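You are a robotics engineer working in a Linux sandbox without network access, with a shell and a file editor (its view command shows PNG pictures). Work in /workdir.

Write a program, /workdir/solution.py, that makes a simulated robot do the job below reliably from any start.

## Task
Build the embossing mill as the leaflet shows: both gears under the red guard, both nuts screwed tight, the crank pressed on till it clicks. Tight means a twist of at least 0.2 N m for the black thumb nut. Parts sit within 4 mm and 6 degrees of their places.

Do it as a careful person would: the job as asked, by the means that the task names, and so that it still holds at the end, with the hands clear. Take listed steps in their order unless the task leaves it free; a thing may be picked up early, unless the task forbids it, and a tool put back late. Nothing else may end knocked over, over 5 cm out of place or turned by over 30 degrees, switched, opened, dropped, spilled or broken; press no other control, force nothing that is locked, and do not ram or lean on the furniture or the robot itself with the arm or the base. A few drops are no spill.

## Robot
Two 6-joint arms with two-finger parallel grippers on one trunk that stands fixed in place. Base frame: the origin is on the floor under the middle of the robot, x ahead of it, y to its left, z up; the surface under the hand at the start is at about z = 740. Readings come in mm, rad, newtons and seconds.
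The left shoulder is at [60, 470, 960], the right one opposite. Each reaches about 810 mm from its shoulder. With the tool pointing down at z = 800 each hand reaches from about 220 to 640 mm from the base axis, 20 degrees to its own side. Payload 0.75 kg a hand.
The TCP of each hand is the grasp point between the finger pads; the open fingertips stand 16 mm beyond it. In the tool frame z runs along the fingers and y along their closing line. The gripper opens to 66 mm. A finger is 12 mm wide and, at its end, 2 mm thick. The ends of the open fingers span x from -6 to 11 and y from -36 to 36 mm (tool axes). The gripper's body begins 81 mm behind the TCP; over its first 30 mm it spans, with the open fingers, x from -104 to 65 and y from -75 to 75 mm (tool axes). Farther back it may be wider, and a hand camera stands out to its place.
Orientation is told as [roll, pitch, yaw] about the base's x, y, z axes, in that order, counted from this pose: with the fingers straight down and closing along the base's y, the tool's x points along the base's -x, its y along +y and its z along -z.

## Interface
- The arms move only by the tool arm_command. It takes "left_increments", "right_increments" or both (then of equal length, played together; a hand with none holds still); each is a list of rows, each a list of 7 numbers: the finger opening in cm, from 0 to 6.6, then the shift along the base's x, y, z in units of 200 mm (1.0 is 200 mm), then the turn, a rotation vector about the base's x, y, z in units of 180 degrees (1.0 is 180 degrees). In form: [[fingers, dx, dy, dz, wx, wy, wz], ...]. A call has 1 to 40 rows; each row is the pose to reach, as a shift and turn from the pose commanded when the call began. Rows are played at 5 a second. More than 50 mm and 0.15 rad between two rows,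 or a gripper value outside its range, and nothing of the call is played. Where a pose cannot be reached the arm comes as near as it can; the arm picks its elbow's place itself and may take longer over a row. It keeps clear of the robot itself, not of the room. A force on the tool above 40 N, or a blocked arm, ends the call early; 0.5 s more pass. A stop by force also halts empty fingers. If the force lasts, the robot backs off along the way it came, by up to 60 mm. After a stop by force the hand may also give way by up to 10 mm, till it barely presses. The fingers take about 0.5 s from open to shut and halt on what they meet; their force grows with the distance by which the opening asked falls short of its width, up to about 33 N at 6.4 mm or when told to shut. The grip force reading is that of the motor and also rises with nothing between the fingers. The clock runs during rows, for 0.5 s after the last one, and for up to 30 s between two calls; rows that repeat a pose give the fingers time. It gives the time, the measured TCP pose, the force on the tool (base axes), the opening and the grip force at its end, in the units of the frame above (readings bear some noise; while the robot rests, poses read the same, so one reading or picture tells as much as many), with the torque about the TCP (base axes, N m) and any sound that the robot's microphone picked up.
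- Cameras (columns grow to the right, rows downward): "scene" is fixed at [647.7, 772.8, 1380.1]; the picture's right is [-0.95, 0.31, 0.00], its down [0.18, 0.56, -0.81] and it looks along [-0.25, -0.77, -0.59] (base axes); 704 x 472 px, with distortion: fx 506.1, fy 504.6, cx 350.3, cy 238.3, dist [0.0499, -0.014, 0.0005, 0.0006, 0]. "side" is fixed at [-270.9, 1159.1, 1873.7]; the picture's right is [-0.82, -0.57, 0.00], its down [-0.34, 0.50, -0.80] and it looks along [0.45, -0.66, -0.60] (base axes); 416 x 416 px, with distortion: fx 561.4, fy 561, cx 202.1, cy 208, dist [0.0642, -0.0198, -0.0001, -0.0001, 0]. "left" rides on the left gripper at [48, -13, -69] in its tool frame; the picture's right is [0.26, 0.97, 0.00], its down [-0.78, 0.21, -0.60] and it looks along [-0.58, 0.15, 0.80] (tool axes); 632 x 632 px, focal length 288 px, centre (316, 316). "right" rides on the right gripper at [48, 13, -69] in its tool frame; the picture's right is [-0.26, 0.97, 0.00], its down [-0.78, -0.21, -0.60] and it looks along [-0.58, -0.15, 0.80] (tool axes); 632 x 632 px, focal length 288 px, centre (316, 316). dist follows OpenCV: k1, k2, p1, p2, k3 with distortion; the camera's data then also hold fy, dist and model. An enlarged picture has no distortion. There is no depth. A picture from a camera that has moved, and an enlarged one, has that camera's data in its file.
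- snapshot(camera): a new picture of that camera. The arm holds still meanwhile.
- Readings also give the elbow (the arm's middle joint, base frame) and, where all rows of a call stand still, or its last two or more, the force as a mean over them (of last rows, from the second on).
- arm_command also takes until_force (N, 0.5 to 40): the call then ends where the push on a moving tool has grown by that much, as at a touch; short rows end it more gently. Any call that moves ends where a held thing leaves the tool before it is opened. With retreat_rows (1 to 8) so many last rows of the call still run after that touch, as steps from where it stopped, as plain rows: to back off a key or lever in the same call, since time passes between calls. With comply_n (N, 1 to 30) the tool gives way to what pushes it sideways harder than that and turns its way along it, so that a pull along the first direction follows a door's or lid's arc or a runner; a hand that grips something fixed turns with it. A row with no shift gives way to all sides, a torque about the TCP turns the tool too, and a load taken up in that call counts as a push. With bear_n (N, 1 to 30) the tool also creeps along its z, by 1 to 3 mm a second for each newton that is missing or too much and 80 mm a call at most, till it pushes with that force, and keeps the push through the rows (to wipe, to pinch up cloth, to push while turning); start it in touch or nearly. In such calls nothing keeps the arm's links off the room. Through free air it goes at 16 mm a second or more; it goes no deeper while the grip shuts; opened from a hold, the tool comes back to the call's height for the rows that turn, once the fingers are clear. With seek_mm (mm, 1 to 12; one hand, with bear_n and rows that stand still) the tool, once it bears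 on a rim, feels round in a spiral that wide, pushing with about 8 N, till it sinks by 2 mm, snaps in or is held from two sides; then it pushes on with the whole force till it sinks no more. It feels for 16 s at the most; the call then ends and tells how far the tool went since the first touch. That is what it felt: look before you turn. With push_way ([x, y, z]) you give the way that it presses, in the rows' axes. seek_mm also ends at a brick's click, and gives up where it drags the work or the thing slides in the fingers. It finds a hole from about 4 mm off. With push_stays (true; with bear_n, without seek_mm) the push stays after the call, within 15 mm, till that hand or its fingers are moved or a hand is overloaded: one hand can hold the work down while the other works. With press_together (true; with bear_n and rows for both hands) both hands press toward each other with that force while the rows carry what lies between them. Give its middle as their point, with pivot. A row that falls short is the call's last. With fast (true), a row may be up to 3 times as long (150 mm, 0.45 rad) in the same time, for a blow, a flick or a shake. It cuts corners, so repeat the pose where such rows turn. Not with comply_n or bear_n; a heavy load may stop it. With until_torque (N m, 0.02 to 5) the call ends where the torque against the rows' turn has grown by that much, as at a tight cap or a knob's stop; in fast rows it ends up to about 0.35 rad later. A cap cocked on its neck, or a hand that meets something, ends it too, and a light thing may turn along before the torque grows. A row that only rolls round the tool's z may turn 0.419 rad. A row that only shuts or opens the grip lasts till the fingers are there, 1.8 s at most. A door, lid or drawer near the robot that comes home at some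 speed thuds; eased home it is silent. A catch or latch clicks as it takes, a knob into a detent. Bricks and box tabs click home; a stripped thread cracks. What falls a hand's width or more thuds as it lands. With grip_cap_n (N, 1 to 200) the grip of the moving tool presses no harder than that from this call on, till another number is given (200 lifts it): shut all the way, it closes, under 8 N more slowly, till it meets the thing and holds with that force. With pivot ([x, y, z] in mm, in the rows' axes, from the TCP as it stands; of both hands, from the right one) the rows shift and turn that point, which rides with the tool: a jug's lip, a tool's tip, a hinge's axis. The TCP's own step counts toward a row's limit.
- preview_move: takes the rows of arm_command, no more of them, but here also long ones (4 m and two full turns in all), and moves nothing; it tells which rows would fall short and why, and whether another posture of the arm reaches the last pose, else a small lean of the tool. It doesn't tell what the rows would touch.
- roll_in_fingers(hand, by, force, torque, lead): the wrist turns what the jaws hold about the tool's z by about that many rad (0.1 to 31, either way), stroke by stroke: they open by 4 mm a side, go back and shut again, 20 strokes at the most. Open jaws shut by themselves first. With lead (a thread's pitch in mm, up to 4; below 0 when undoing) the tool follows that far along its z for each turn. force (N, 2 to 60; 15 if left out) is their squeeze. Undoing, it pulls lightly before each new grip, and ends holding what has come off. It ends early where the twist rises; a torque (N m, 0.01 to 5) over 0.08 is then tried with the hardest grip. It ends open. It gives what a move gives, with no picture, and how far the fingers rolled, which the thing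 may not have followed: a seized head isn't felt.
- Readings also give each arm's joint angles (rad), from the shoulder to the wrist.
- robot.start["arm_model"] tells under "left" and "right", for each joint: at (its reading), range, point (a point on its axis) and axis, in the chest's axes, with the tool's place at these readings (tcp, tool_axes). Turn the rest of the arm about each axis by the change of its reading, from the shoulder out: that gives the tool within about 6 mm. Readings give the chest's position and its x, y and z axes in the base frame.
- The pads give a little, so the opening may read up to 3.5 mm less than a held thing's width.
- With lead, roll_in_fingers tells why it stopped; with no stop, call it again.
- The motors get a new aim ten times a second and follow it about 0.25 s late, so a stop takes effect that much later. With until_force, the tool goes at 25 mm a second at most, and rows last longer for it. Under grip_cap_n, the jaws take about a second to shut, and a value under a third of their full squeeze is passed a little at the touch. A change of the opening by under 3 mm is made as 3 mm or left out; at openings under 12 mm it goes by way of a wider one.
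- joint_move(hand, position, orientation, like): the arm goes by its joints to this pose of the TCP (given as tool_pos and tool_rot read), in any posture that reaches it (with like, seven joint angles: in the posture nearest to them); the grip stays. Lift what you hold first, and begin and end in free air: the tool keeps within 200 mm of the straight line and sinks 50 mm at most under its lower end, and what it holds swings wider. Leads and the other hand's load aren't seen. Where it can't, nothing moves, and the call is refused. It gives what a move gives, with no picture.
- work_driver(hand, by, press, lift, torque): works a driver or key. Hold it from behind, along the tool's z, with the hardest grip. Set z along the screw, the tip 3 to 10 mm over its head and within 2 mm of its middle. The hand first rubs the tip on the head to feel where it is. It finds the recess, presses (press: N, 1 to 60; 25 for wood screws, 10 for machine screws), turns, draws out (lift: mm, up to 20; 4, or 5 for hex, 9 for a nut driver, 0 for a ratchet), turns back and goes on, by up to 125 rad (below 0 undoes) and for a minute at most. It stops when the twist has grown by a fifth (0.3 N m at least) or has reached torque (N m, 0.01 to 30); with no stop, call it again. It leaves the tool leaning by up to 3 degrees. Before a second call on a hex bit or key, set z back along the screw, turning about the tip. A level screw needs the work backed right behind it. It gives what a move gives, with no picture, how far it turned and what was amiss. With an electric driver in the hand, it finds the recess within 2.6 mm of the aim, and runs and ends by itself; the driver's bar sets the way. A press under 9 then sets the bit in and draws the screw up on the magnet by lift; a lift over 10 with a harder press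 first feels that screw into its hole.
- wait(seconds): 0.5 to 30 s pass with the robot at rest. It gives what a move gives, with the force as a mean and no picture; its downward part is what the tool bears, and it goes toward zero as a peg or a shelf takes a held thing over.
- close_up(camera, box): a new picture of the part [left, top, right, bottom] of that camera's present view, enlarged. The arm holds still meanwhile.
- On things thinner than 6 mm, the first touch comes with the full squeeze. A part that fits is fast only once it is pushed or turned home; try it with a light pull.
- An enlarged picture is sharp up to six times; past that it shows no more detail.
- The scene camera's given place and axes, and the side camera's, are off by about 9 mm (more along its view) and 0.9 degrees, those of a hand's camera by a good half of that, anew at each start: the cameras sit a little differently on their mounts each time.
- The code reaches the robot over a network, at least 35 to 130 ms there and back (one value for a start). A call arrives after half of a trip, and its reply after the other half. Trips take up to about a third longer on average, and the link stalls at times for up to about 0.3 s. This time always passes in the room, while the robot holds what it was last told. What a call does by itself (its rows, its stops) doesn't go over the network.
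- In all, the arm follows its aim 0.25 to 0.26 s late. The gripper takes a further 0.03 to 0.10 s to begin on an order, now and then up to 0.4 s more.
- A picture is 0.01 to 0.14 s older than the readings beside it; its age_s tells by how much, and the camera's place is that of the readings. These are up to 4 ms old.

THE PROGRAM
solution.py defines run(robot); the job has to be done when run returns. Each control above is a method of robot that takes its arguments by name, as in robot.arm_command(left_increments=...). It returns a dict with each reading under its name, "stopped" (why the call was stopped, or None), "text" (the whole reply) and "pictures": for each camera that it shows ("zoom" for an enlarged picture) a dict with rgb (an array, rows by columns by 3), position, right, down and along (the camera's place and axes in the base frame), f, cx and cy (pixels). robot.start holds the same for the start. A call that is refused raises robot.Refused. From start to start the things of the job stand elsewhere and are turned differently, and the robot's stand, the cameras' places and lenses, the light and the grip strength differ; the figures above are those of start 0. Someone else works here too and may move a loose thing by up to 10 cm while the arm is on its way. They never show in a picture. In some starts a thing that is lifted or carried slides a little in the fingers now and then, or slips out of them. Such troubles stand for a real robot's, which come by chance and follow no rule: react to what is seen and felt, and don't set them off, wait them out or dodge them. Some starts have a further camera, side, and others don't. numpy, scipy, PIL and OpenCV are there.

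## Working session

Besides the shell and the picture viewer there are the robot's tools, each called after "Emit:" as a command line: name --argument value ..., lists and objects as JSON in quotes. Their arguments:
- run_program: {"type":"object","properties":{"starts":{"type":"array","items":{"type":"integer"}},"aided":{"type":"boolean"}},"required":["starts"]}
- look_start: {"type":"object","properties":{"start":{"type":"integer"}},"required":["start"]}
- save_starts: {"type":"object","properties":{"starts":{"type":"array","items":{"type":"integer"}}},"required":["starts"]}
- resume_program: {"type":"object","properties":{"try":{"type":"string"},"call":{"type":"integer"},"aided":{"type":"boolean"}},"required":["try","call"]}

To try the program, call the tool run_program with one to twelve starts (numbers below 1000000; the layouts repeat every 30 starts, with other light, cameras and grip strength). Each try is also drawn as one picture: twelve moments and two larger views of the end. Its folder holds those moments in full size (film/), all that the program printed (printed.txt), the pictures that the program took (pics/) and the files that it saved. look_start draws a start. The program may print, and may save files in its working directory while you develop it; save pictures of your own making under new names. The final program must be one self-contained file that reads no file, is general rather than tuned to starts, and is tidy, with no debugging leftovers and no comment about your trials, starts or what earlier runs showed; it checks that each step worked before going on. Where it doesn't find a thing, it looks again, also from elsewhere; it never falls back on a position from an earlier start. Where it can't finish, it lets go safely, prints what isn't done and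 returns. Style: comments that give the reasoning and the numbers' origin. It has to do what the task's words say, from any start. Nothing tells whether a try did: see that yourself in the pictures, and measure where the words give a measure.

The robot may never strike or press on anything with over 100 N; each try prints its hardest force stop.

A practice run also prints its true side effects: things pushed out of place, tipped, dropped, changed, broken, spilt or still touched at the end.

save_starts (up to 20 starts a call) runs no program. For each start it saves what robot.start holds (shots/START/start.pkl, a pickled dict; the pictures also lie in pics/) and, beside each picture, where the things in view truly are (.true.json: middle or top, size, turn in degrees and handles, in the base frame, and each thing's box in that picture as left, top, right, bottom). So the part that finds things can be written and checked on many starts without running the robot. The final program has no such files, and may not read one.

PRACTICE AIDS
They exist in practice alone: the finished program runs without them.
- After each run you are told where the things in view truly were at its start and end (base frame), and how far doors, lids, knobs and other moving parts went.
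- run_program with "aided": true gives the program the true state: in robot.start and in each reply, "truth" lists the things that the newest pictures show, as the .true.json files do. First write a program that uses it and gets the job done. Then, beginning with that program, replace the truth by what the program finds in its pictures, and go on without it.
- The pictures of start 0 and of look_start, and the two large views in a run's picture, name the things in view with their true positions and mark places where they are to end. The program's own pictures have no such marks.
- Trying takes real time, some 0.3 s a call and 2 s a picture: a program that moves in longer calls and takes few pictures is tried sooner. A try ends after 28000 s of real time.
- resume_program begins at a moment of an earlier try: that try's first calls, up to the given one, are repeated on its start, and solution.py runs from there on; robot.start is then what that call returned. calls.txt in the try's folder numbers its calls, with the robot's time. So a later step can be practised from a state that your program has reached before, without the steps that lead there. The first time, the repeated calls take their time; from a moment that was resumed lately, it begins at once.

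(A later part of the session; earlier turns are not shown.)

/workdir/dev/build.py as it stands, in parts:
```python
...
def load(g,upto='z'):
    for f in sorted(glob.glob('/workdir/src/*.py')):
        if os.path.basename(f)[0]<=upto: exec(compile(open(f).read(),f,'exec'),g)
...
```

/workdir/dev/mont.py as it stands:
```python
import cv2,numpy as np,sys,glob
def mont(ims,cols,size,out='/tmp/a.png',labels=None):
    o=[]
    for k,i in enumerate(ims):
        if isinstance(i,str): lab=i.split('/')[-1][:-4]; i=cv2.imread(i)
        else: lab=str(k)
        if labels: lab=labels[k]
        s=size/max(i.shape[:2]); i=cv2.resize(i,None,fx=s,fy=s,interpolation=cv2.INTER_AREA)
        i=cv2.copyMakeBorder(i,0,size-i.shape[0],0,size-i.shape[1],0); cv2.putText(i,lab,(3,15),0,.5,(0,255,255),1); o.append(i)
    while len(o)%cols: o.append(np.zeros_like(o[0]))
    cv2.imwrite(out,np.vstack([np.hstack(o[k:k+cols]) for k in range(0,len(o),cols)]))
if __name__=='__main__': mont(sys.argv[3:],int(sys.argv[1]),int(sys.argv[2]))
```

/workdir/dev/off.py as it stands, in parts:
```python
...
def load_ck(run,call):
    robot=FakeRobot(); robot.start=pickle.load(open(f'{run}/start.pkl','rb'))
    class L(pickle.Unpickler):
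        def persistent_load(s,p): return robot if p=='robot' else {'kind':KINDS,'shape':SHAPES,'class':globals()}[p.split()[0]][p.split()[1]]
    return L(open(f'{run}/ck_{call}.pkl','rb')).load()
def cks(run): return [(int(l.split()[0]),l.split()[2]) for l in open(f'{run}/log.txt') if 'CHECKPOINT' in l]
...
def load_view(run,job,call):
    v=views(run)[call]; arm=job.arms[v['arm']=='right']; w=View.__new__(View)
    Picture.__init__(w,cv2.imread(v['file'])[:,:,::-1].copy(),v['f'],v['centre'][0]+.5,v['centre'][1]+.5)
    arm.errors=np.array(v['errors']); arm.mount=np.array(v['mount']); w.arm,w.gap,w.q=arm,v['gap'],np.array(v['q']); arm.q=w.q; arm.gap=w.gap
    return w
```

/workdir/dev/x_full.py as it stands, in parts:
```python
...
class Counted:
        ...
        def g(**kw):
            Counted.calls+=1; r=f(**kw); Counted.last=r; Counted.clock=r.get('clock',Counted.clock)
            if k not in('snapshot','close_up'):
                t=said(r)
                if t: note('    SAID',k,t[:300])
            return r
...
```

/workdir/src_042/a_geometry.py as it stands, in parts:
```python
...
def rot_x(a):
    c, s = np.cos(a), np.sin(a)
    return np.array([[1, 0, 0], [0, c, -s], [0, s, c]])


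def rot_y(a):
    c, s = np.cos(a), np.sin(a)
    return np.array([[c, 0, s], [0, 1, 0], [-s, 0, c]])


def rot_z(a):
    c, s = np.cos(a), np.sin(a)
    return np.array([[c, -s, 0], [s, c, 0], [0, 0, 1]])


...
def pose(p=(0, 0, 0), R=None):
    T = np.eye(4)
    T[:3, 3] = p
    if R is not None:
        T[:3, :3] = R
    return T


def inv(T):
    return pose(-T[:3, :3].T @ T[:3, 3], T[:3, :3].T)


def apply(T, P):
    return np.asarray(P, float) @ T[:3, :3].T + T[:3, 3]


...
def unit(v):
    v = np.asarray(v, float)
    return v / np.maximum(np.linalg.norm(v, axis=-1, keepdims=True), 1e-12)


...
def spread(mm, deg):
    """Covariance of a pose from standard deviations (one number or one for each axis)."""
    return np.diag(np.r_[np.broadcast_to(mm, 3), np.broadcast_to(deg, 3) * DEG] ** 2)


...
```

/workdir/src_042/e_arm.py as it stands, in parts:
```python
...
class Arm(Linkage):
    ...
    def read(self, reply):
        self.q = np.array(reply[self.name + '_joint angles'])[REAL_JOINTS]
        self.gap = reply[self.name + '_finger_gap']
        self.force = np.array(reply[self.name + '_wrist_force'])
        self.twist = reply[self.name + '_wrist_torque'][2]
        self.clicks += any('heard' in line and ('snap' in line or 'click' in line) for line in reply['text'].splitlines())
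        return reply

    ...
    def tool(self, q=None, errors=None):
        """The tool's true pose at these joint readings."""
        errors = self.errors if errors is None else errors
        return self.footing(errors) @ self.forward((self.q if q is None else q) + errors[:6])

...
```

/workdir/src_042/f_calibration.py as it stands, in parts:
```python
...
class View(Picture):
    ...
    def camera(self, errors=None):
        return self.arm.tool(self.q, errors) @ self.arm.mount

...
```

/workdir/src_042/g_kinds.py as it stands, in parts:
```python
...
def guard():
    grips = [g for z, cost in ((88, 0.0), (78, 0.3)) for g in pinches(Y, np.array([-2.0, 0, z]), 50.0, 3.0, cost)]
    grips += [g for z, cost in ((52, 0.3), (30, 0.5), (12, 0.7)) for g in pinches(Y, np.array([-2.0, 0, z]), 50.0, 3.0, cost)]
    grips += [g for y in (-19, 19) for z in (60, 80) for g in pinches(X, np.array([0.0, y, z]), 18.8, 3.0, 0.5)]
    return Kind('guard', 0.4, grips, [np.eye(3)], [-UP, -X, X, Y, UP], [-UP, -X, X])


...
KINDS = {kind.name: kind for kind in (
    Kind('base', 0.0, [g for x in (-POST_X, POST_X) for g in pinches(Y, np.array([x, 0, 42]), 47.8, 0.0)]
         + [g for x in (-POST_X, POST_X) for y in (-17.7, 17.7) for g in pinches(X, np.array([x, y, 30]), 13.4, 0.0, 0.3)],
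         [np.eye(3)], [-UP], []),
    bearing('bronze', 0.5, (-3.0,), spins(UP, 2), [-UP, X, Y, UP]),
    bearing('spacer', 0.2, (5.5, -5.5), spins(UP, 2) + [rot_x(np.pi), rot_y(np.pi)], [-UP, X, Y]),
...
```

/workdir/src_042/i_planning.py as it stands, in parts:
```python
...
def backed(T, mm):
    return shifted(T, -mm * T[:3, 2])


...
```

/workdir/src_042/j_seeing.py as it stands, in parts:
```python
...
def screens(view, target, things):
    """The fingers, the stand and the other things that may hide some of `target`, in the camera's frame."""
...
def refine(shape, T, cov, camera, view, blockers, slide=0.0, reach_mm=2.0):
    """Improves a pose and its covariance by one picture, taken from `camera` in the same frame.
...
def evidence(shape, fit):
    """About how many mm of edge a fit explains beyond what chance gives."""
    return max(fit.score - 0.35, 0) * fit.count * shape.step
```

```bash
cd /workdir; sed -n 60,252p src/e_arm.py
```

```text
ROW_MM, ROW_RAD = 46.0, 0.14    # just under the limits between two rows


def camera_pose(data):
    return pose(data['position'], Rotation.from_matrix(np.c_[data['right'], data['down'], data['along']]).as_matrix())


class Setback(Exception):
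    """A step did not work out; the job looks again and plans anew."""


class Arm(Linkage):
    def __init__(self, robot, name):
        super().__init__(name, robot.start)
        self.robot, self.name = robot, name
        self.errors = np.zeros(11)
        self.held = self.hold = None    # the thing in the fingers, and its pose in the tool's frame
        self.resistance = np.zeros(3)   # N, a force on the tool that the next move has to overcome
        self.hold_score = 0.0           # how well that pose fitted the last picture of it
        self.opening, self.squeeze = FULL_GAP, 200      # what is asked of the fingers
        self.trim = np.zeros(6)         # what the model of the joints' lag has missed of late
        self.clicks = 0                 # how often a catch was heard while this arm moved
        self.stalls = 0                 # how often it was stopped while it pulled the base
        self.read(robot.start)
        self.aim = self.q - self.lag(self.q, 0)
        self.adrift = False             # since a stop, the command is only known to some millimetres
        self.pictures = 0
        self.mount = self.told_mount = inv(self.forward(self.q)) @ camera_pose(robot.start['pictures'][name])

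    def read(self, reply):
        self.q = np.array(reply[self.name + '_joint angles'])[REAL_JOINTS]
        self.gap = reply[self.name + '_finger_gap']
        self.force = np.array(reply[self.name + '_wrist_force'])
        self.twist = reply[self.name + '_wrist_torque'][2]
        self.clicks += any('heard' in line and ('snap' in line or 'click' in line) for line in reply['text'].splitlines())
        return reply

    def read_picture(self, data):
        """A picture comes without joint readings, but its camera's told place gives them away.
        Where the robot reckons that camera to sit on the hand is averaged over all pictures."""
        told = camera_pose(data)
        self.pictures += 1
        self.told_mount = nudge(self.told_mount, change(self.told_mount, inv(self.forward(self.q)) @ told) / self.pictures)
        q = self.inverse(told @ inv(self.told_mount))
        if not np.isnan(q).any():       # as it can be with the arm stretched
            self.q = self.q + wrap(q - self.q)

    # --- where the hand truly is ---

    def footing(self, errors):
        R = rot_x(errors[9]) @ rot_y(errors[10])
        return pose(self.shoulder + errors[6:9] - R @ self.shoulder, R)

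    def tool(self, q=None, errors=None):
        """The tool's true pose at these joint readings."""
        errors = self.errors if errors is None else errors
        return self.footing(errors) @ self.forward((self.q if q is None else q) + errors[:6])

    def solve(self, T):
        """The joint readings at which the tool truly has this pose (or these poses)."""
        q = self.inverse(inv(self.footing(self.errors)) @ T) - self.errors[:6]
        q[..., 5] = wrap(q[..., 5])
        return q

    # --- moving ---

    def lag(self, q, way):
        """Reading minus command for joints at rest after moving `way` (-1 to 1 for each).

        The numbers are fitted to free moves: a sag with the weight on each joint, and a band
        of friction that the joint has to be pulled across whenever it turns round.
        """
        T, axes, points = self.frames(q)
        elbow, wrist = points[2], points[3]
        masses = ((0.8, 0.35 * self.shoulder + 0.65 * elbow, 1), (0.73, 0.475 * elbow + 0.525 * wrist, 2),
                  (0.715, apply(T, (-7, 0, -117)), 5))
        own = sum(np.cross(at - points, -9.81e-3 * kg * UP) * (np.arange(6) <= last)[:, None] for kg, at, last in masses)
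        own = (own * axes).sum(1)
        load = self.resistance - UP * (self.held.kind.weight if self.held else 0.0)
        held = (np.cross(T[:3, 3] - points, load / 1000) * axes).sum(1)
        sag = np.array([0, 2.75 + 3.3 * own[1], 6, 13 * own[3], 0, 0]) / 1000 + held / STIFFNESS
        band = np.array([2.7, 10.0 + 1.8 * (own[1] + held[1]), 6.5, 2.5, 4.2, 3.0]) / 1000
        return sag - band * way + self.trim

    def play(self, aims, **options):
        """Sends joint commands as rows. Gives the reason of a stop, or None."""
        for first in range(0, len(aims), 40):
            start = self.forward(self.aim)
            steps = [change(start, self.forward(aim)) for aim in aims[first:first + 40]]
            rows = [[self.opening / 10, *(d[:3] / 200), *(d[3:] / np.pi)] for d in steps]
            reply = self.read(self.robot.arm_command(**{self.name + '_increments': rows}, **options))
            self.aim = aims[first:first + 40][-1]
            if reply['stopped']:
                self.aim, self.adrift = self.q.copy(), True
                return reply['stopped']
        return None

    def row_size(self, a, b):
        """How many rows it takes at the least from one joint command to the next."""
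        d = change(self.forward(a), self.forward(b))
        return max(norm(d[:3]) / ROW_MM, norm(d[3:]) / ROW_RAD, abs(b - a).max() / 0.2)

    def follow(self, path, hold=2, fast=False, ease=1, **options):
        """Goes through these joint readings, a row for each (`ease` rows for the first), leading
        each joint by its lag."""
        if np.isnan(path).any():
            raise Setback('out of reach')
        aims, at, way = [], self.q, np.zeros(6)
        for q in path:
            moves = abs(q - at) > 0.001
            way, at = np.where(moves, np.sign(q - at), way), np.where(moves, q, at)
            aim = (q - self.lag(q, way)).clip(self.low + 0.02, self.high - 0.02)
            before = aims[-1] if aims else self.aim
            size = sum(self.row_size(before + (aim - before) * t, before + (aim - before) * (t + 0.5)) for t in (0, 0.5))
            n = int(size / (3 if fast else 1) * 1.05) + (1 if aims else ease)
            aims += [before + (aim - before) * (k + 1) / n for k in range(n)]
        # A joint left at the edge of its band would creep on, so the command ends in the middle.
        aims += [aims[-1]] * hold + [(path[-1] - self.lag(path[-1], 0)).clip(self.low + 0.02, self.high - 0.02)]
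        return self.play(aims, fast=fast, **options)

    def retrim(self, q):
        """After a move through free air to `q`. A third of the miss is bias, the rest is chance."""
        if not self.adrift:
            self.trim = (self.trim + (self.q - q) / 3).clip(-0.02, 0.02)

    def swing(self, goals, fast=False):
        """Goes by the joints through these readings, easing in and out."""
        stops = [self.q] + list(goals)
        knots = np.r_[0, np.cumsum([sum(self.row_size(a + (b - a) * t, a + (b - a) * (t + 0.25)) for t in np.arange(4) / 4)
                                    for a, b in zip(stops, stops[1:])])]
        n = int(knots[-1] / (2.2 if fast else 0.8)) + 2
        t = np.arange(1, n + 1) / n
        along = knots[-1] * (t - 0.04 * np.sin(2 * np.pi * t))
        return self.follow(np.array([np.interp(along, knots, column) for column in np.transpose(stops)]).T, fast=fast)

    def line(self, T, step_mm=15.0, start=None):
        """Joint readings along the straight line to pose T."""
        start = self.tool() if start is None else start
        d = change(start, T)
        n = int(max(norm(d[:3]) / step_mm, norm(d[3:]) / 0.1)) + 1
        path = self.solve(np.array([nudge(start, d * (k + 1) / n) for k in range(n)]))
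        path[:, 5] = self.q[5] + np.cumsum(wrap(np.diff(np.r_[self.q[5], path[:, 5]])))
        return path

    def settle(self, T, mm, tries=2):
        """Goes straight to T, and steps again till the readings are that near. Gives the miss."""
        for _ in range(tries):
            path = self.line(T)
            stopped = self.follow(path)
            miss = change(self.tool(), T)
            if norm(miss[:3]) < 8:
                self.retrim(path[-1])
            note('settle', miss[:3], miss[3:] / DEG, (self.q - self.solve(T)) * 1000, stopped or '')
            if stopped or (norm(miss[:3]) < mm and norm(miss[3:]) < 0.01 * mm):
                break
        return miss

    def sway(self, point, shifts):
        """Moves a point that rides with the tool by these few millimetres, one after the other.

        A shoulder that turns round misses by up to 5 mm in height. So it always goes on down, the
        elbow rests, and the waist and the wrist do the rest: the tool turns by a degree or two.
        """
        _, axes, points = self.frames(self.q + self.errors[:6])
        path = [self.q]
        for shift in shifts:
            effect = np.vstack([np.cross(axes, point - points).T, 40 * axes.T]) * (1, 1, 0, 1, 1, 1)
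            step = np.linalg.pinv(effect)[:, :3] @ shift
            if step[1] < 0.0015:
                effect[2] = effect[:, 1] = 0
                step = np.linalg.pinv(effect)[:, :3] @ shift
                step[1] = 0.0015
            path += list(np.linspace(path[-1], path[-1] + step, int(norm(shift) / 2) + 2)[1:])
        return self.follow(path[1:])

    def grip(self, opening, newtons=200):
        """Opens or shuts the fingers; 200 N stands for their full squeeze."""
        options = {} if newtons == self.squeeze else {'grip_cap_n': newtons}
        self.opening, self.squeeze = opening, newtons
        if self.play([self.aim] * 2, **options):        # a stop halts the fingers, too
            self.rest()
            self.play([self.aim] * 2)

    def rest(self):
        """Sets the command anew to where the arm is: stops and feeling moves leave it unknown."""
        self.jump(self.q - self.lag(self.q, 0))

    def jump(self, aim):
        """Lets the robot go by its own path to a joint command."""
        self.aim, self.adrift, T = aim, False, self.forward(aim)
        angles = Rotation.from_matrix(T[:3, :3] @ DOWN).as_euler('xyz')
        self.read(self.robot.joint_move(hand=self.name, position=list(T[:3, 3]), orientation=list(angles),
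                                        like=list(np.insert(self.aim, 2, 0))))
```

```bash
cd /workdir; R=runs/042_start258/fit; awk '$1>=640 && $1<=656' runs/042_start258/log.txt | grep -v flip | cut -c1-130;  awk '$1>=668 && $1<=790' runs/042_start258/log.txt | grep -E "PLAN|corner|STOOD|TIPPED|CHECK|side|SETB" | cut -c1-110; python3 dev/mont.py 4 400 $R/272.jpg $R/276.jpg $R/282.jpg $R/286.jpg $R/320.jpg $R/326.jpg ../workdir/runs/042_start241/fit/297.jpg runs/042_start241/fit/304.jpg
```

```text
641 held 0.8 0 [ 1.5  0.1 -2.4] [-0.4  1.9 -0.2] 48.8 #262
641 local 0.86 146 [-0.0  0.3  0.8] #263
641   LEANED [-0.1  5.4  0.0] over entry 7.95 left 19.85 [  4.5 -10.5   0.8] [ 2.4  1.4 -3.4] 
641      corner [ 0.0 -0.0  0.0] [-3.5  0.4 -0.7] [-3.5  2.4  2.4  4.7  4.4 -5.1] 
643 held 0.84 0 [ 2.4 -0.3 -4.4] [-0.2  3.3 -0.4] 48.8 #264
643 local 0.88 134 [-0.1  0.3  1.1] #265
643   HOOK [0.4 5.8 0.0] over entry 4.98 left 16.88 [ 4.1 -9.7  0.8] [-2.9  5.0  1.1] 
643      low [-5.8 -1.0  1.7] 
645 held 0.84 0 [ 0.1 -0.0 -0.2] [-0.2  0.2 -0.1] 48.8 #266
645 local 0.85 136 [-0.2  0.4  1.1] #267
645   HOOK [0.3 6.0 0.0] over entry 5.01 left 16.91 [ 4.0 -9.6  1.1] [-1.8  3.3  2.2] 
645      low [-6.0 -1.1  1.8] 
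647 held 0.85 0 [ 0.1 -0.0 -0.2] [-0.1  0.2 -0.1] 48.8 #268
647 local 0.87 135 [0.2 0.4 1.1] #269
647   HOOK [0.3 6.2 0.0] over entry 5.01 left 16.91 [ 3.8 -9.5  1.6] [-0.1  2.7  2.1] 
647      low [-6.1 -1.2  1.8] 
649 held 0.85 0 [ 0.1 -0.0 -0.2] [-0.1  0.1 -0.1] 48.8 #270
649 local 0.86 135 [0.1 0.4 1.2] #271
649   HOOK [0.2 6.3 0.0] over entry 4.96 left 16.86 [ 3.7 -9.5  1.8] [-2.0  3.5  1.7] 
649      low [-6.2 -1.2  1.9] 
651 held 0.85 0 [ 0.2 -0.0 -0.4] [-0.0  0.3 -0.1] 48.8 #272
651 local 0.85 133 [0.1 0.4 1.2] #273
651   HOOK [0.2 6.4 0.0] over entry 4.88 left 16.78 [ 3.5 -9.4  2.0] [-3.7  4.2  2.4] 
651      low [-6.2 -1.3  1.9] 
654 held 0.87 0 [ 1.4  0.2 -3.0] [-0.0  2.1  0.1] 48.8 #274
654 local 0.86 110 [-0.2 -0.2  1.2] #275
654   LEANED [-0.5  6.2  0.0] over entry 9.01 left 20.91 [  5.0 -10.0   0.1] [-1.3  2.2 -2.3] 
654      corner [ 0.0 -0.0  0.0] [-4.2  1.3  0.2] [-0.2 -3.6  0.4 -0.8 -3.0 -2.4] 
656 held 0.9 0 [ 1.8  0.1 -4.2] [0.1 2.9 0.1] 48.8 #276
656 local 0.85 102 [ 0.0 -0.1  1.0] #277
656   LEANED [-0.6  6.1  0.0] over entry 8.37 left 20.27 [ 4.7 -9.2  0.3] [ 5.3  1.8 -6.1] 
656      corner [ 0.0 -0.0  0.0] [-4.2  1.2 -0.2] [-0.3  0.6 -2.7  2.0 -1.6  3.2] 
668 SETBACK row 2 steps farther than a row can; nothing moved  @fill>bring>bring>fit>back_out>follow>play>g>ca
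678 PLAN guard 4.6 left False [298.1 390.4 749.1] [300.0 250.0 740.0] 
693 PLAN guard 0.94 left True [300.0 249.3 790.2] [-66.3   0.0   4.8] 
704 side [ 0.0 -1.0  0.0] 0.22 0.53 
706      corner [ 0.0  0.0 -0.0] [-9.4 -1.6 -1.4] [ 0.4  2.9 -3.2 -8.8  9.7  5.7] 
708      corner [ 0.0  0.0 -0.0] [-9.6 -2.1 -1.0] [ 0.2 -0.3  2.1 -5.9  4.4 10.5] 
710      corner [ 0.0  0.0 -0.0] [-9.3 -1.4 -1.1] [ 0.5 -0.9  3.3 -7.2 -0.6  2.7] 
712      corner [ 0.0  0.0 -0.0] [-9.5  0.3  0.1] [-0.2 -0.2  1.8  6.1 -3.3 -8.6] 
714      corner [ 0.0  0.0 -0.0] [-9.2  1.4 -0.6] [ 0.1  0.2  1.3  7.3 -7.4 -3.2] 
718      corner [ 0.0  0.0 -0.0] [-9.6  1.7 -0.5] [-0.4 -2.1  0.9  2.8 -6.9 -0.3] 
720      corner [ 0.0  0.0 -0.0] [-9.3  0.1 -1.5] [-0.9  3.6  1.3  4.0  1.8 -1.4] 
722      corner [ 0.0  0.0 -0.0] [-9.2  0.4 -1.0] [ 2.5 -3.5  2.5  4.7 -6.7 -0.4] 
724      corner [ 0.0  0.0 -0.0] [-10.1   1.1  -0.4] [-1.9 -1.8  2.6  0.0 -1.2 -3.1] 
726      corner [ 0.0  0.0 -0.0] [-10.3   1.0  -1.0] [-2.8 -0.6 -1.9 -3.8 -3.4  0.7] 
732 SETBACK row 3 steps farther than a row can; nothing moved  @fill>bring>bring>fit>back_out>follow>play>g>ca
742 PLAN guard 4.81 left False [299.8 388.6 749.0] [281.1 365.7 749.4] 
749 SETBACK it slipped out of the fingers  @fill>bring>bring>pick>see_held
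758 PLAN guard 5.66 left False [305.1 384.2 748.5] [300.0 250.0 740.0] 
773 PLAN guard 1.37 left True [299.6 248.0 790.3] [-66.3   0.0   4.8] 
784 side [ 0.0 -1.0  0.0] 0.21 0.52 
786      corner [ 0.0  0.0 -0.0] [ 1.4 -2.4 -1.1] [ 5.5  2.7 -1.3  0.2  1.3  1.1] 
788      corner [ 0.0  0.0 -0.0] [ 0.7 -0.0  0.4] [ 1.2  2.0 -5.7 -3.9  4.5  1.8] 
```

View /tmp/a.png

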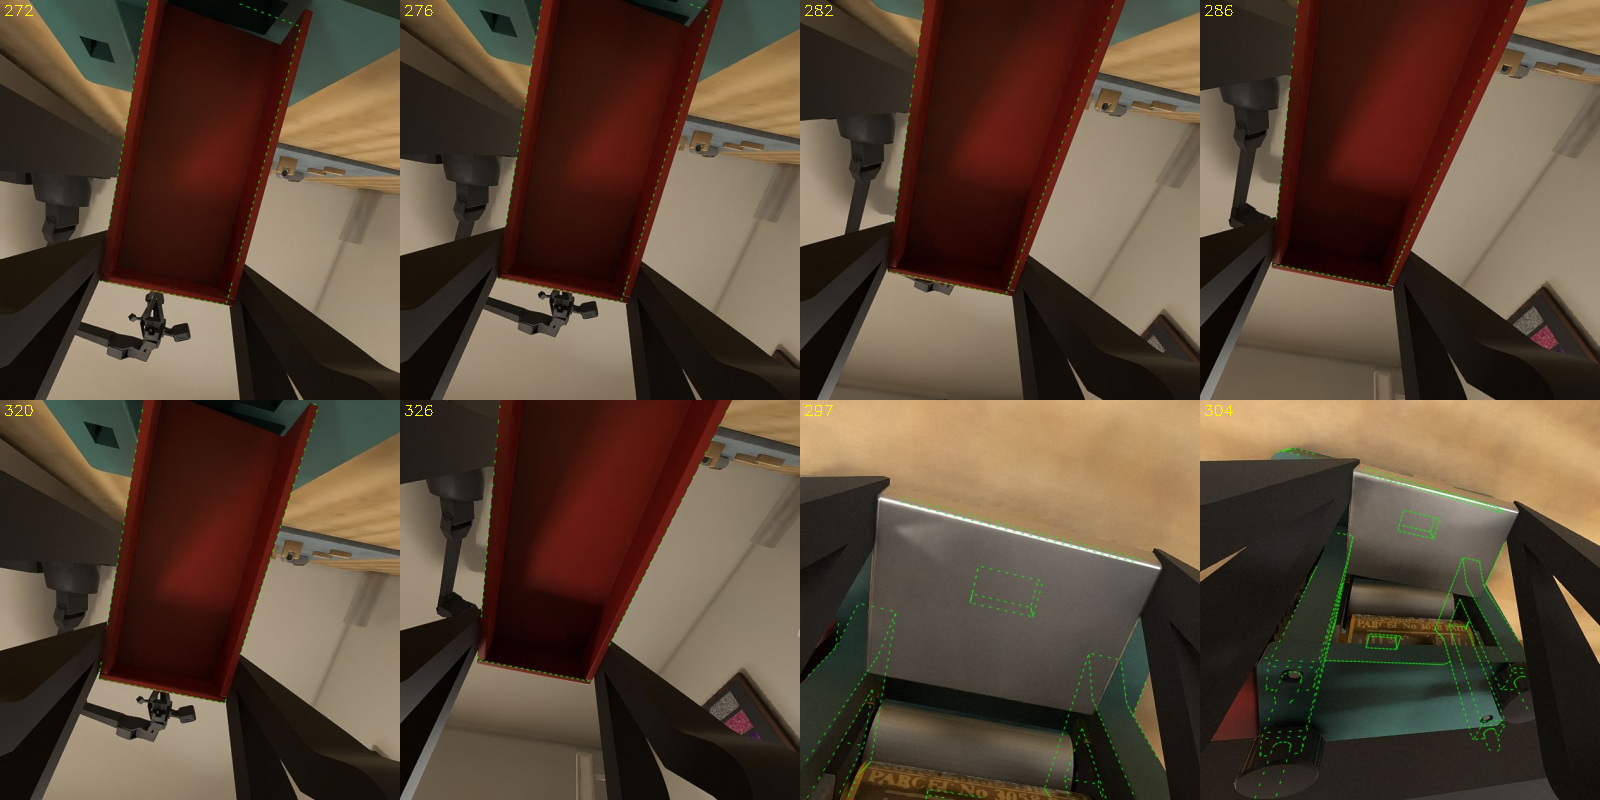

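```bash
cd /workdir; grep -E "guard" runs/042_start258/log.txt | grep -v "flip" | cut -c1-140 | head -30; sed -n '/def guard_shape/,/^$/p' src/c_models.py; grep -n "'guard'" src/c_models.py; sed -n '/^def evidence/,/^$/p' src/*.py; sed -n '/^def fit_edges/,/^def search/p' src/d_vision.py; sed -n '/^def outline/,/^def /p' src/d_vision.py;  sed -n '/^def find(/,$p' src/j_seeing.py
```

```text
29 SURVEY 11 0 ['guard', 'plate', 'brass', 'steel', 'table', 'crank', 'white', 'spacer', 'nut', 'bronze'] cpu 8
37 SURVEY 23 22 ['guard', 'plate', 'steel', 'table', 'white', 'spacer', 'nut', 'bronze'] cpu 43
45 SURVEY 40 29 ['guard', 'steel', 'table', 'white', 'spacer', 'nut', 'bronze'] cpu 90
51 SURVEY 49 29 ['guard', 'table', 'white', 'spacer', 'nut', 'bronze'] cpu 101
62 SURVEY 60 40 ['guard', 'table', 'white', 'spacer', 'nut', 'bronze'] cpu 125
      guard [628.6 173.8 795.7] up [ 0.0  0.0 10.0] [73.1 85.1] 
592 PLAN guard 3.96 left False [628.6 173.8 795.7] [300.0 250.0 740.0] 
594 see guard 0.95 151 [-5.1  0.1  0.8] [0.5 0.8 0.2] [623.5 174.0 747.0] #232
596 see guard 0.87 104 [-0.7  1.6 -0.2] [0.9 0.6 0.1] [622.8 175.7 746.7] #233
608 see guard 0.88 85 [-1.4 -4.0 -0.6] [-0.2 -0.6  0.1] [299.3 246.0 739.5] #236
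608 PLAN guard 0.37 left True [298.6 246.2 789.0] [-66.3   0.0   4.8] 
610 see guard 0.86 158 [-1.9 -1.3 -0.3] [ 0.3  1.0 -0.0] [297.4 244.8 739.2] #237
612 see guard 0.86 156 [0.1 0.1 0.3] [-0.0  0.0  0.0] [297.5 244.9 739.5] #238
676 see guard 0.92 99 [-0.4  0.1  1.4] [-0.1 -0.0 -0.1] [252.5 409.6 749.3] #290
678 PLAN guard 4.6 left False [298.1 390.4 749.1] [300.0 250.0 740.0] 
680 see guard 0.76 157 [-0.6 -0.1 -2.2] [-0.2 -0.6  0.1] [251.9 409.4 747.1] #292
682 see guard 0.67 143 [ 0.2 -0.0  0.6] [ 0.0 -0.1  0.0] [252.1 409.4 747.7] #293
693 see guard 0.78 149 [-1.4 -1.7  0.1] [-0.1  1.3 -1.4] [298.9 249.2 740.8] #296
693 PLAN guard 0.94 left True [300.0 249.3 790.2] [-66.3   0.0   4.8] 
695 see guard 0.79 157 [ 0.1 -0.1 -1.5] [ 0.0 -1.4  1.3] [299.0 249.1 739.3] #297
697 see guard 0.81 156 [0.0 0.1 0.3] [ 0.0  0.0 -0.1] [299.0 249.3 739.6] #298
740 see guard 0.91 98 [-1.5 -1.2 -0.7] [-0.1  0.2  0.1] [254.2 407.7 749.2] #330
742 PLAN guard 4.81 left False [299.8 388.6 749.0] [281.1 365.7 749.4] 
744 see guard 0.89 103 [-0.1  0.3  0.3] [0.2 0.2 0.1] [254.0 408.0 749.6] #332
746 see guard 0.96 89 [-0.1  0.1 -0.1] [-0.3 -0.3 -0.1] [253.9 408.1 749.5] #333
755 SURVEY 1 0 ['guard'] cpu 232
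      guard [305.1 384.2 748.5] up [10.0 -0.0 -0.1] [87.7 87.1] 
758 PLAN guard 5.66 left False [305.1 384.2 748.5] [300.0 250.0 740.0] 
760 see guard 0.72 335 [ 0.1  1.5 -0.5] [ 0.1 -0.5  0.0] [259.6 404.7 748.4] #334
762 see guard 0.79 304 [ 0.1 -0.3  0.5] [0.1 0.1 0.0] [259.6 404.4 748.9] #335
61:    'guard': Shape([box((-9.4, 9.4), (-25, 25), (0, 99))],
def evidence(shape, fit):
    """About how many mm of edge a fit explains beyond what chance gives."""
    return max(fit.score - 0.35, 0) * fit.count * shape.step
# ----------------------------------------------------------------------------------------
# The table from above: a whole picture, laid flat on it, tells by colour where things stand.
# Colours are taken in logarithms and against the wood's own, which cancels light and camera.
# ----------------------------------------------------------------------------------------

def fit_edges(shape, T, picture, prior, cov, blockers=(), reach_mm=3.0):
    """Moves the shape from T till its edges lie on the picture's, held lightly to `prior`."""
    scale = picture.f / max(apply(T, shape.middle)[2], 30.0)
    held = np.linalg.inv(cov)
    finest = max(1.0, 0.12 * scale)
    sigma = max(reach_mm * scale / 2, finest)
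    fit = Fit(T, np.zeros((6, 6)), 0.0, 0)
    last = 0
    while last < 2:
        last += sigma <= finest
        shrink = 4 if sigma > 10 else 2 if sigma > 4 or scale > 9 else 1
        index, P, uv, normal = outline(shape, T, picture, blockers)
        if len(index) < 8:
            return Fit(T, np.zeros((6, 6)), 0.0, 0)
        offset, sure = edge_candidates(picture, uv, normal, int(2.5 * sigma / shrink) + 3, shrink)
        push = np.c_[normal, -(normal * P[:, :2]).sum(1) / P[:, 2]] * (picture.f / P[:, 2:])
        J = np.c_[push, np.cross(P - T[:3, 3], push)]
        start, d = change(prior, T), np.zeros(6)
        for _ in range(4):
            miss = offset - (J @ d)[:, None]
            near = sure * np.exp(-0.5 * (miss / sigma) ** 2)
            weight = near * near.max(1, keepdims=True) / (near.sum(1, keepdims=True) + 1e-9)
            # Neighbouring samples err alike, so each counts as a third of one.
            weight = weight / (3 * sigma ** 2)
            info = (J * weight.sum(1)[:, None]).T @ J
            d = np.linalg.solve(info + held, J.T @ (weight * offset).sum(1) - held @ start)
        T = nudge(T, d)
        fit = Fit(T, info, float(near.max(1).mean()), len(index))
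        sigma = max(sigma * 0.6, finest)
    return fit


class EdgeMap:
    """For each pixel of a part of a picture, how well an edge of each of 12 directions fits."""

    def __init__(self, picture, centre, half, shrink):
        self.shrink = shrink
        n = int(half / shrink) + 1
        self.corner = np.round((centre + 0.5) / shrink - 0.5).astype(int) - n
        M = np.float32([[1, 0, -self.corner[0]], [0, 1, -self.corner[1]]])
        image = cv2.warpAffine(picture.level(shrink), M, (2 * n + 1, 2 * n + 1), borderMode=cv2.BORDER_REPLICATE)
        gx, gy = (cv2.Scharr(image, -1, *d) / 32 for d in ((1, 0), (0, 1)))
        xx, yy, xy = (gx * gx).sum(2), (gy * gy).sum(2), (gx * gy).sum(2)
        angle = np.arctan2(2 * xy, xx - yy)
        energy = np.hypot(xx - yy, 2 * xy)
        crest = energy / (cv2.dilate(energy, np.ones((3, 3))) + 1e-9)
        strength = energy / (energy + 0.045 ** 2) * crest
        self.maps = np.empty((12,) + energy.shape, np.float32)
        for k in range(12):
            match = strength * np.exp(5 * (np.cos(angle - k * np.pi / 6) - 1))
            self.maps[k] = cv2.GaussianBlur(cv2.dilate(match, np.ones((2, 2))), (0, 0), 0.8)
        self.maps -= 0.5 * self.maps.mean(0)

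    def scan(self, uv, normal, reach):
        """Mean fit of the samples for every shift up to `reach` small pixels."""
        cell = np.round((uv + 0.5) / self.shrink).astype(int) - self.corner - reach
        turn = np.round(np.arctan2(normal[:, 1], normal[:, 0]) * 12 / np.pi).astype(int) % 12
        windows = np.lib.stride_tricks.sliding_window_view(self.maps, (2 * reach + 1,) * 2, (1, 2))
        ok = ((cell >= 0) & (cell < windows.shape[1])).all(1)
        return windows[turn[ok], cell[ok, 1], cell[ok, 0]].sum(0) / max(len(uv), 1)


def search(shape, guesses, picture, reach_mm, blockers=(), keep=3):
def outline(shape, T, picture, blockers=()):
    """The edge samples in view: indices, points in the camera's frame, pixels and normals."""
    index = shape.visible_edges(inv(T)[:3, 3])
    P = apply(T, shape.points[index])
    keep = (P[:, 2] > 15) & picture.holds(picture.project(P), 3)
    for other, place, grow in blockers:
        if keep.any():
            back = inv(place)
            keep[keep] = ~other.hides(apply(back, P[keep]), back[:3, 3], grow)
    along = shape.along[index] @ T[:3, :3].T
    flat = along[:, :2] - P[:, :2] / P[:, 2:] * along[:, 2:]
    keep &= np.linalg.norm(flat, axis=1) > 0.2
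    P, flat = P[keep], unit(flat[keep])
    return index[keep], P, picture.project(P), flat[:, ::-1] * (1, -1)


def edge_candidates(picture, uv, normal, reach, shrink):
def find(kind, view, at, reach_mm, blockers):
    """Seeks a part in each of its ways of lying, with its middle near the ray through `at`, a
    point of the face on which it lies. Gives (odds, pose, cov) for the few likeliest."""
    camera, shape = view.camera(), kind.shape
    ray, R = unit(at - camera[:3, 3]), turned(camera[:3, :3])
    found = []
    for (rank, down), lean in itertools.product(enumerate(kind.rests), kind.leans):
        guesses = []
        for T in lying_poses(kind, down, lean):
            middle = apply(T, shape.middle)
            height = middle[2] - apply(T, shape.corners)[:, 2].min()
            guesses.append(inv(camera) @ shifted(T, at + ray * height / ray[2] - middle))
        # Parts mostly lie level and the usual way up; a roller's cradle lifts it by 6 mm more.
        odds = (1.0 if rank == 0 else 0.9) * (0.85 if lean else 1.0)
        cov = spread((4, 4, 5), (7, 7, 7) if lean else (1.5, 1.5, 4))
        for _, S in search(shape, guesses, view, reach_mm, blockers, keep=3):
            fit = fit_edges(shape, S, view, S, R.T @ cov @ R, blockers, 2.5)
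            after = R @ np.linalg.inv(R.T @ np.linalg.inv(cov) @ R + fit.info) @ R.T
            found.append((odds * evidence(shape, fit), odds, camera @ fit.T, after))
    kept = []
    for merit, odds, T, cov in sorted(found, key=lambda result: -result[0]):
        if merit > 0 and all(kind.apart(T, other) > 2.5 for _, other, _ in kept):
            kept.append((odds, T, cov))
    return kept[:4]


def gear_first(T, view):
    """A roller's edges hardly tell its ends apart, but the gear's teeth make the picture busy."""
    ring = np.vstack([np.insert(circle(r, sides=40), 0, x, 1) for r in (12, 14, 16) for x in (-65, -63, -61)])
    image = view.level(1)[..., 1]
    slope = np.hypot(cv2.Scharr(image, -1, 1, 0), cv2.Scharr(image, -1, 0, 1))
    ways, busy = [T, T @ pose(R=rot_z(np.pi))], []
    for way in ways:
        P = apply(inv(view.camera()) @ way, ring)
        keep = view.holds(view.project(P), 1)
        for shape, place, grow in view.fingers():
            keep &= ~shape.hides(apply(inv(place), P), inv(place)[:3, 3], grow)
        u, v = view.project(P[keep]).round().astype(int).T
        # An end that doesn't show counts as halfway between a gear (1 to 2) and a mat (0.2 to 0.5).
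        busy.append(np.median(slope[v, u]) if keep.mean() > 0.3 else 0.7)
    return ways[int(busy[1] > 1.5 * busy[0])]


def evidence(shape, fit):
    """About how many mm of edge a fit explains beyond what chance gives."""
    return max(fit.score - 0.35, 0) * fit.count * shape.step
```

```bash
cd /workdir; sed -n 61,63p src/c_models.py; cat > /tmp/g.py <<'EOF'
exec(open('/workdir/dev/off.py').read())
import re,sys
np.set_printoptions(suppress=True,precision=2,linewidth=200)
out={}
for run in sorted(glob.glob(sys.argv[1])):
    L=open(run+'/log.txt').read().split('\n'); C=cks(run)
    c0=[c for c,n in C if n=='nut'][-1]; c1=[c for c,n in C if n=='guard'][0]
    job=load_ck(run,c0); kind=KINDS['guard']; guard=[t for t in job.things if t.kind is kind][0]
    mid=kind.shape.middle; flips=[pose(mid,R)@pose(-mid) for R in (rot_x(np.pi),rot_z(np.pi),rot_y(np.pi))]
    T=guard.T; hold=None; last=None; rows=[]; nheld=0
    for l in L:
        m=re.match(r'(\d+) (see guard|held) ([\d.]+)',l)
        if not m or not c0<int(m.group(1))<=c1: continue
        view=load_view(run,job,int(m.group(1))); arm=view.arm; tool=arm.tool()
        if m.group(2)=='held':
            if hold is None: hold=inv(backed(last,-16))@T; nheld=0
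            nheld+=1
            if nheld>4: continue
            cam=arm.mount; P=hold; guard.T=tool@hold
        else:
            if hold is not None: T=tool@hold; hold=None
            T=T.copy(); T[:3,3]=np.array(re.findall(r'-?\d+\.\d+',l)[-3:],float); cam=view.camera(); P=T; last=tool; guard.T=T
        blockers=screens(view,guard,job.things)
        fit=refine(kind.shape,P,spread(2,2),cam,view,blockers,6)
        if m.group(2)=='held': hold=fit.T
        else: T=fit.T
        o=[refine(kind.shape,fit.T@F,spread(1,1),cam,view,blockers) for F in flips]
        r=[np.log((evidence(kind.shape,fit)+20)/(evidence(kind.shape,x)+20)) for x in o]
        rows.append(f"{m.group(2)[0]}{m.group(1)} {fit.score:.2f}/{fit.count} "+' '.join(f'{x:+.1f}' for x in r))
    print(run[-8:],' | '.join(rows[:int(sys.argv[2])]),flush=True)
EOF
(python3 /tmp/g.py '/workdir/runs/042_start258' 30; python3 /tmp/g.py '/workdir/runs/042_*' 8) > /tmp/g1.txt 2>&1 & python3 /tmp/g.py '/workdir/runs/041_*' 8 > /tmp/g2.txt 2>&1; wait; cat /tmp/g1.txt /tmp/g2.txt
```

```text
    'guard': Shape([box((-9.4, 9.4), (-25, 25), (0, 99))],
                   [box((-6.4, 9.4), (-22.1, 22.1), (0, 96.2)), box((-6.4, 40), (-22.1, 22.1), (-30, 96.2), edges=False)], 2.5),
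    'table': Shape([box((-29, 29), (-22, 22), (52.8, 60)), box((-11.6, 11.6), (-6.75, 6.75), (0, 52.8))], (), 2.0),
start258 s594 0.96/151 +0.5 +0.4 +1.4 | s596 0.91/150 +0.7 +0.5 +1.8 | h600 0.89/167 +0.5 +0.3 +1.2 | h603 0.93/164 +0.5 +0.3 +1.1 | s608 0.92/162 +0.4 +0.3 +0.9 | s610 0.86/158 +0.4 -0.6 -0.0 | s612 0.86/156 +0.3 -0.6 -0.1 | h616 0.82/135 +0.4 -0.7 -0.2 | h618 0.73/134 +0.4 -0.8 -0.1 | h621 0.67/142 +0.4 +0.3 +1.7 | h623 0.59/135 +0.6 +1.6 +1.6 | s676 0.06/86 +0.0 +0.0 +0.0 | s680 0.15/212 +0.0 +0.0 +0.0 | s682 0.25/172 +0.0 +0.0 +0.0 | h686 0.29/158 +0.0 +0.0 +0.0 | h688 0.28/155 +0.0 +0.0 +0.0 | s693 0.26/171 +0.0 -0.0 -0.0 | s695 0.15/144 +0.0 +0.0 +0.0 | s697 0.14/129 +0.0 +0.0 +0.0 | h701 0.17/135 +0.0 +0.0 +0.0 | h703 0.17/146 +0.0 +0.0 +0.0 | h706 0.21/165 +0.0 +0.0 +0.0 | h708 0.24/161 +0.0 -0.4 -0.4 | s740 0.14/24 +0.0 +0.0 +0.0 | s744 0.16/31 +0.0 +0.0 +0.0 | s746 0.17/9 +0.0 +0.0 +0.0 | s760 0.12/93 +0.0 +0.0 +0.0 | s762 0.12/61 +0.0 +0.0 +0.0 | h766 0.13/63 +0.0 +0.0 +0.0 | h768 0.14/60 +0.0 +0.0 +0.0
start240 s715 0.88/136 +0.3 +0.6 +1.7 | s718 0.89/135 +0.3 +0.6 +1.4 | h722 0.90/136 +0.3 +1.2 +2.3 | h724 0.73/133 +0.2 +2.0 +2.0 | h727 0.84/133 +0.3 +0.8 +2.2 | h729 0.85/132 +0.4 +0.9 +2.2 | s741 0.78/129 +0.3 +0.7 +2.1
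start241 s651 0.96/139 +0.3 +0.6 +2.5 | s653 0.94/139 +0.3 +0.6 +2.4 | h658 0.94/143 +0.2 +1.0 +1.7 | h660 0.85/144 +0.2 +1.3 +2.3 | h663 0.89/144 +0.3 +0.8 +1.9 | h665 0.88/143 +0.3 +1.0 +2.1 | s675 0.90/127 +0.3 +0.6 +2.0
start242 s719 0.92/104 +0.8 -0.4 +0.1 | s721 0.93/103 +0.9 -0.4 +0.1 | h725 0.89/112 +0.8 -0.3 +0.2 | h727 0.85/113 +0.9 -0.2 +0.4 | s732 0.87/66 +1.7 -0.1 -0.2 | s734 0.91/157 +0.3 +0.6 +1.2 | s736 0.90/156 +0.2 +0.8 +1.1 | h740 0.89/137 +0.2 +0.9 +1.4
start250 s621 0.89/135 +0.3 +0.6 +2.3 | s623 0.87/135 +0.3 +0.6 +2.3 | h627 0.88/144 +0.3 +1.0 +2.1 | h629 0.78/146 +0.3 +1.2 +2.2 | h632 0.83/146 +0.4 +0.8 +1.8 | h634 0.82/146 +0.3 +0.9 +1.8 | s648 0.74/130 +0.5 +0.5 +2.0
start256 s726 0.84/149 -0.0 +1.6 +1.5 | s728 0.87/122 +0.0 +2.2 +2.2 | h732 0.91/109 +0.0 +2.2 +2.2 | h734 0.96/108 +0.0 +1.8 +2.2 | s739 0.97/122 +0.0 +1.5 +2.0 | s741 0.85/157 +0.3 +0.7 +1.3 | s743 0.85/156 +0.3 +0.8 +1.2 | h747 0.86/142 +0.2 +1.0 +1.5
start257 s678 0.95/157 +0.3 +0.9 +1.9 | s680 0.96/156 +0.3 +0.9 +1.8 | h684 0.96/146 +0.3 +1.1 +2.4 | h686 0.83/146 +0.3 +1.5 +2.3 | h689 0.88/146 +0.3 +0.9 +2.0 | h691 0.87/144 +0.3 +1.0 +2.1 | s701 0.81/129 +0.6 +0.6 +2.1
start258 s594 0.96/151 +0.5 +0.4 +1.4 | s596 0.91/150 +0.7 +0.5 +1.8 | h600 0.89/167 +0.5 +0.3 +1.2 | h603 0.93/164 +0.5 +0.3 +1.1 | s608 0.92/162 +0.4 +0.3 +0.9 | s610 0.86/158 +0.4 -0.6 -0.0 | s612 0.86/156 +0.3 -0.6 -0.1 | h616 0.82/135 +0.4 -0.7 -0.2
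start266 s683 0.87/135 +0.2 +0.7 +2.3 | s686 0.86/136 +0.3 +0.7 +2.3 | h690 0.87/150 +0.2 +1.4 +2.4 | h692 0.78/140 +0.3 +2.1 +2.1 | h695 0.79/140 +0.2 +1.1 +2.2 | h697 0.78/140 +0.2 +1.1 +2.2 | s711 0.76/129 +0.3 +1.0 +2.0
start267 s626 0.72/165 +1.1 +0.1 +1.1 | s629 0.65/150 +1.9 +0.1 +1.9 | h634 0.73/173 +0.7 +0.2 +1.6 | h637 0.85/173 +0.5 +0.3 +1.2 | s642 0.85/157 +0.9 +0.5 +1.7 | s644 0.95/157 +0.3 +0.8 +1.7 | s646 0.94/156 +0.3 +1.0 +1.6 | h650 0.94/134 +0.3 +1.3 +2.4
start299 s658 0.93/135 +0.3 +0.8 +2.4 | s660 0.96/135 +0.3 +0.7 +2.4 | h665 0.95/142 +0.3 +1.3 +2.4 | h667 0.84/143 +0.3 +1.7 +2.3 | h670 0.89/141 +0.3 +1.0 +2.3 | h672 0.90/141 +0.3 +1.0 +2.4 | s699 0.29/74 +0.0 +0.0 +0.0
start244 s713 0.90/150 +0.0 +0.7 +1.0 | s719 0.91/88 +0.4 +1.0 +0.9 | s721 0.88/92 +0.4 +1.1 +0.9 | s723 0.40/99 +0.2 +0.5 +0.5 | s726 0.92/162 -0.0 +0.7 +0.7 | s728 0.91/160 +0.0 +0.7 +0.7 | s734 0.78/167 +0.2 +0.5 +0.7 | s736 0.79/167 +0.2 +0.6 +0.7
start246 s701 0.95/135 +0.3 +0.5 +2.4 | s704 0.92/136 +0.3 +0.6 +2.4 | h709 0.96/141 +0.3 +1.0 +1.9 | h711 0.84/141 +0.3 +1.2 +2.3 | h714 0.88/141 +0.3 +0.9 +1.7 | h716 0.88/142 +0.3 +0.9 +1.8 | s737 0.45/121 +0.0 +0.9 +0.9
start247 s644 0.94/95 +0.7 -0.4 +0.2 | s646 0.86/98 +1.5 -0.3 +0.3 | h650 0.84/124 +1.0 -0.3 +0.2 | h652 0.86/123 +0.9 -0.3 +0.1 | s657 0.82/69 +1.6 -0.3 -0.3 | s659 0.94/158 +0.3 +0.7 +1.6 | s661 0.95/156 +0.3 +0.8 +1.6 | h665 0.95/143 +0.3 +1.0 +2.0
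start248 s665 0.90/158 +0.2 +1.0 +2.3 | s668 0.90/156 +0.2 +1.1 +2.2 | h672 0.81/142 +0.4 +1.4 +2.2 | h674 0.86/143 +0.2 +1.4 +2.3 | s679 0.89/158 +0.2 +1.0 +1.8 | s681 0.88/157 +0.2 +1.0 +2.4 | s683 0.92/157 +0.3 +1.0 +1.9 | h687 0.92/150 +0.3 +1.2 +2.4
start249 s739 0.90/157 +0.3 +1.0 +2.0 | s741 0.93/156 +0.3 +1.1 +2.0 | h745 0.96/140 +0.3 +1.3 +2.5 | h747 0.87/141 +0.4 +1.7 +2.3 | h750 0.89/140 +0.3 +0.9 +1.9 | h752 0.88/139 +0.4 +1.2 +2.3 | s762 0.84/129 +0.4 +0.7 +2.2
Traceback (most recent call last):
  File "/tmp/g.py", line 16, in <module>
    if hold is None: hold=inv(backed(last,-16))@T; nheld=0
                              ~~~~~~^^^^^^^^^^
  File "/workdir/src/i_planning.py", line 36, in backed
    return shifted(T, -mm * T[:3, 2])
                            ~^^^^^^^
TypeError: 'NoneType' object is not subscriptable
```

```bash
cd /workdir; python3 - <<'EOF'
s=open('/tmp/g.py').read()
s=s.replace("""        rows.append(f"{m.group(2)[0]}{m.group(1)} {fit.score:.2f}/{fit.count} "+' '.join(f'{x:+.1f}' for x in r))""",
"""        eye=unit(apply(inv(fit.T),cam[:3,3])-mid)
        if fit.score>0.6: rows.append((run[-3:],int(m.group(1)),eye[0],r[1],r[0],r[2],fit.score,o[1].score,fit.count,o[1].count))""")
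s=s.replace("""    print(run[-8:],' | '.join(rows[:int(sys.argv[2])]),flush=True)""","""    out[run]=rows; pickle.dump(out,open(sys.argv[2],'wb'))""")
s=s.replace("        if m.group(2)=='held':\n            if hold","        if m.group(2)=='held':\n            if last is None: continue\n            if hold")
open('/tmp/g.py','w').write(s)
EOF
python3 /tmp/g.py '/workdir/runs/042_*' /tmp/g1.pkl & python3 /tmp/g.py '/workdir/runs/041_*' /tmp/g2.pkl; wait; python3 - <<'EOF'
import pickle,numpy as np
R=[r for f in('/tmp/g1.pkl','/tmp/g2.pkl') for v in pickle.load(open(f,'rb')).values() for r in v]
good=[r for r in R if r[0]!='258']
for lo in np.arange(-1,1,0.1):
    v=[r for r in good if lo<=r[2]<lo+0.1]
    if v: print(f'{lo:+.1f} n={len(v)} facing ratio min {min(r[3] for r in v):+.2f} med {np.median([r[3] for r in v]):+.2f} | end min {min(r[4] for r in v):+.2f} | both min {min(r[5] for r in v):+.2f}', min(v,key=lambda r:r[3])[:2])
for r in R:
    if r[0]=='258': print(r[:2],np.round(r[2:],2))
EOF
```

```text
-1.0 n=5 facing ratio min +1.52 med +1.78 | end min -0.00 | both min +1.54 ('256', 739)
-0.8 n=4 facing ratio min +0.63 med +0.68 | end min -0.00 | both min +0.67 ('244', 745)
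-0.7 n=14 facing ratio min +0.56 med +1.00 | end min +0.23 | both min +0.86 ('241', 651)
-0.6 n=22 facing ratio min +0.50 med +1.00 | end min +0.23 | both min +1.49 ('246', 701)
-0.5 n=71 facing ratio min +0.52 med +0.93 | end min +0.18 | both min +0.67 ('260', 997)
-0.4 n=32 facing ratio min +0.39 med +0.69 | end min +0.14 | both min +1.16 ('242', 759)
-0.3 n=3 facing ratio min +0.44 med +0.96 | end min +0.25 | both min +1.59 ('268', 759)
-0.2 n=4 facing ratio min -0.30 med +0.00 | end min +0.74 | both min +0.11 ('247', 652)
-0.1 n=8 facing ratio min -0.43 med -0.34 | end min +0.71 | both min -0.28 ('247', 644)
-0.0 n=3 facing ratio min +0.23 med +0.31 | end min +0.45 | both min +1.23 ('267', 634)
+0.1 n=2 facing ratio min +0.09 med +0.10 | end min +1.12 | both min +1.05 ('267', 629)
+0.3 n=10 facing ratio min +0.50 med +0.66 | end min +0.28 | both min +0.67 ('251', 765)
+0.4 n=2 facing ratio min +0.45 med +0.54 | end min +0.53 | both min +0.72 ('260', 993)
+0.5 n=5 facing ratio min +0.08 med +0.48 | end min +0.15 | both min +0.08 ('251', 715)
+0.8 n=6 facing ratio min +0.73 med +0.78 | end min +0.32 | both min +0.64 ('251', 724)
+0.9 n=15 facing ratio min +0.77 med +0.92 | end min +0.27 | both min +0.77 ('260', 966)
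('258', 594) [5.00e-02 4.20e-01 5.40e-01 1.41e+00 9.60e-01 9.50e-01 1.51e+02 9.60e+01]
('258', 596) [8.00e-02 4.80e-01 7.30e-01 1.76e+00 9.10e-01 8.70e-01 1.50e+02 9.50e+01]
('258', 600) [9.00e-02 2.70e-01 4.60e-01 1.18e+00 8.90e-01 8.90e-01 1.67e+02 1.25e+02]
('258', 603) [9.00e-02 2.80e-01 4.80e-01 1.06e+00 9.30e-01 9.10e-01 1.64e+02 1.23e+02]
('258', 608) [6.00e-02 2.70e-01 3.60e-01 9.20e-01 9.20e-01 9.00e-01 1.62e+02 1.24e+02]
('258', 610) [-4.20e-01 -6.30e-01  3.80e-01 -3.00e-02  8.60e-01  8.40e-01  1.58e+02
  3.18e+02]
('258', 612) [-5.10e-01 -6.10e-01  3.50e-01 -1.30e-01  8.60e-01  8.30e-01  1.56e+02
  3.24e+02]
('258', 616) [-5.40e-01 -7.00e-01  4.00e-01 -1.60e-01  8.20e-01  8.00e-01  1.35e+02
  3.04e+02]
('258', 618) [-5.50e-01 -7.60e-01  4.40e-01 -1.00e-01  7.30e-01  7.40e-01  1.34e+02
  3.06e+02]
('258', 621) [ -0.61   0.33   0.4    1.68   0.67   0.45 142.   310.  ]
```

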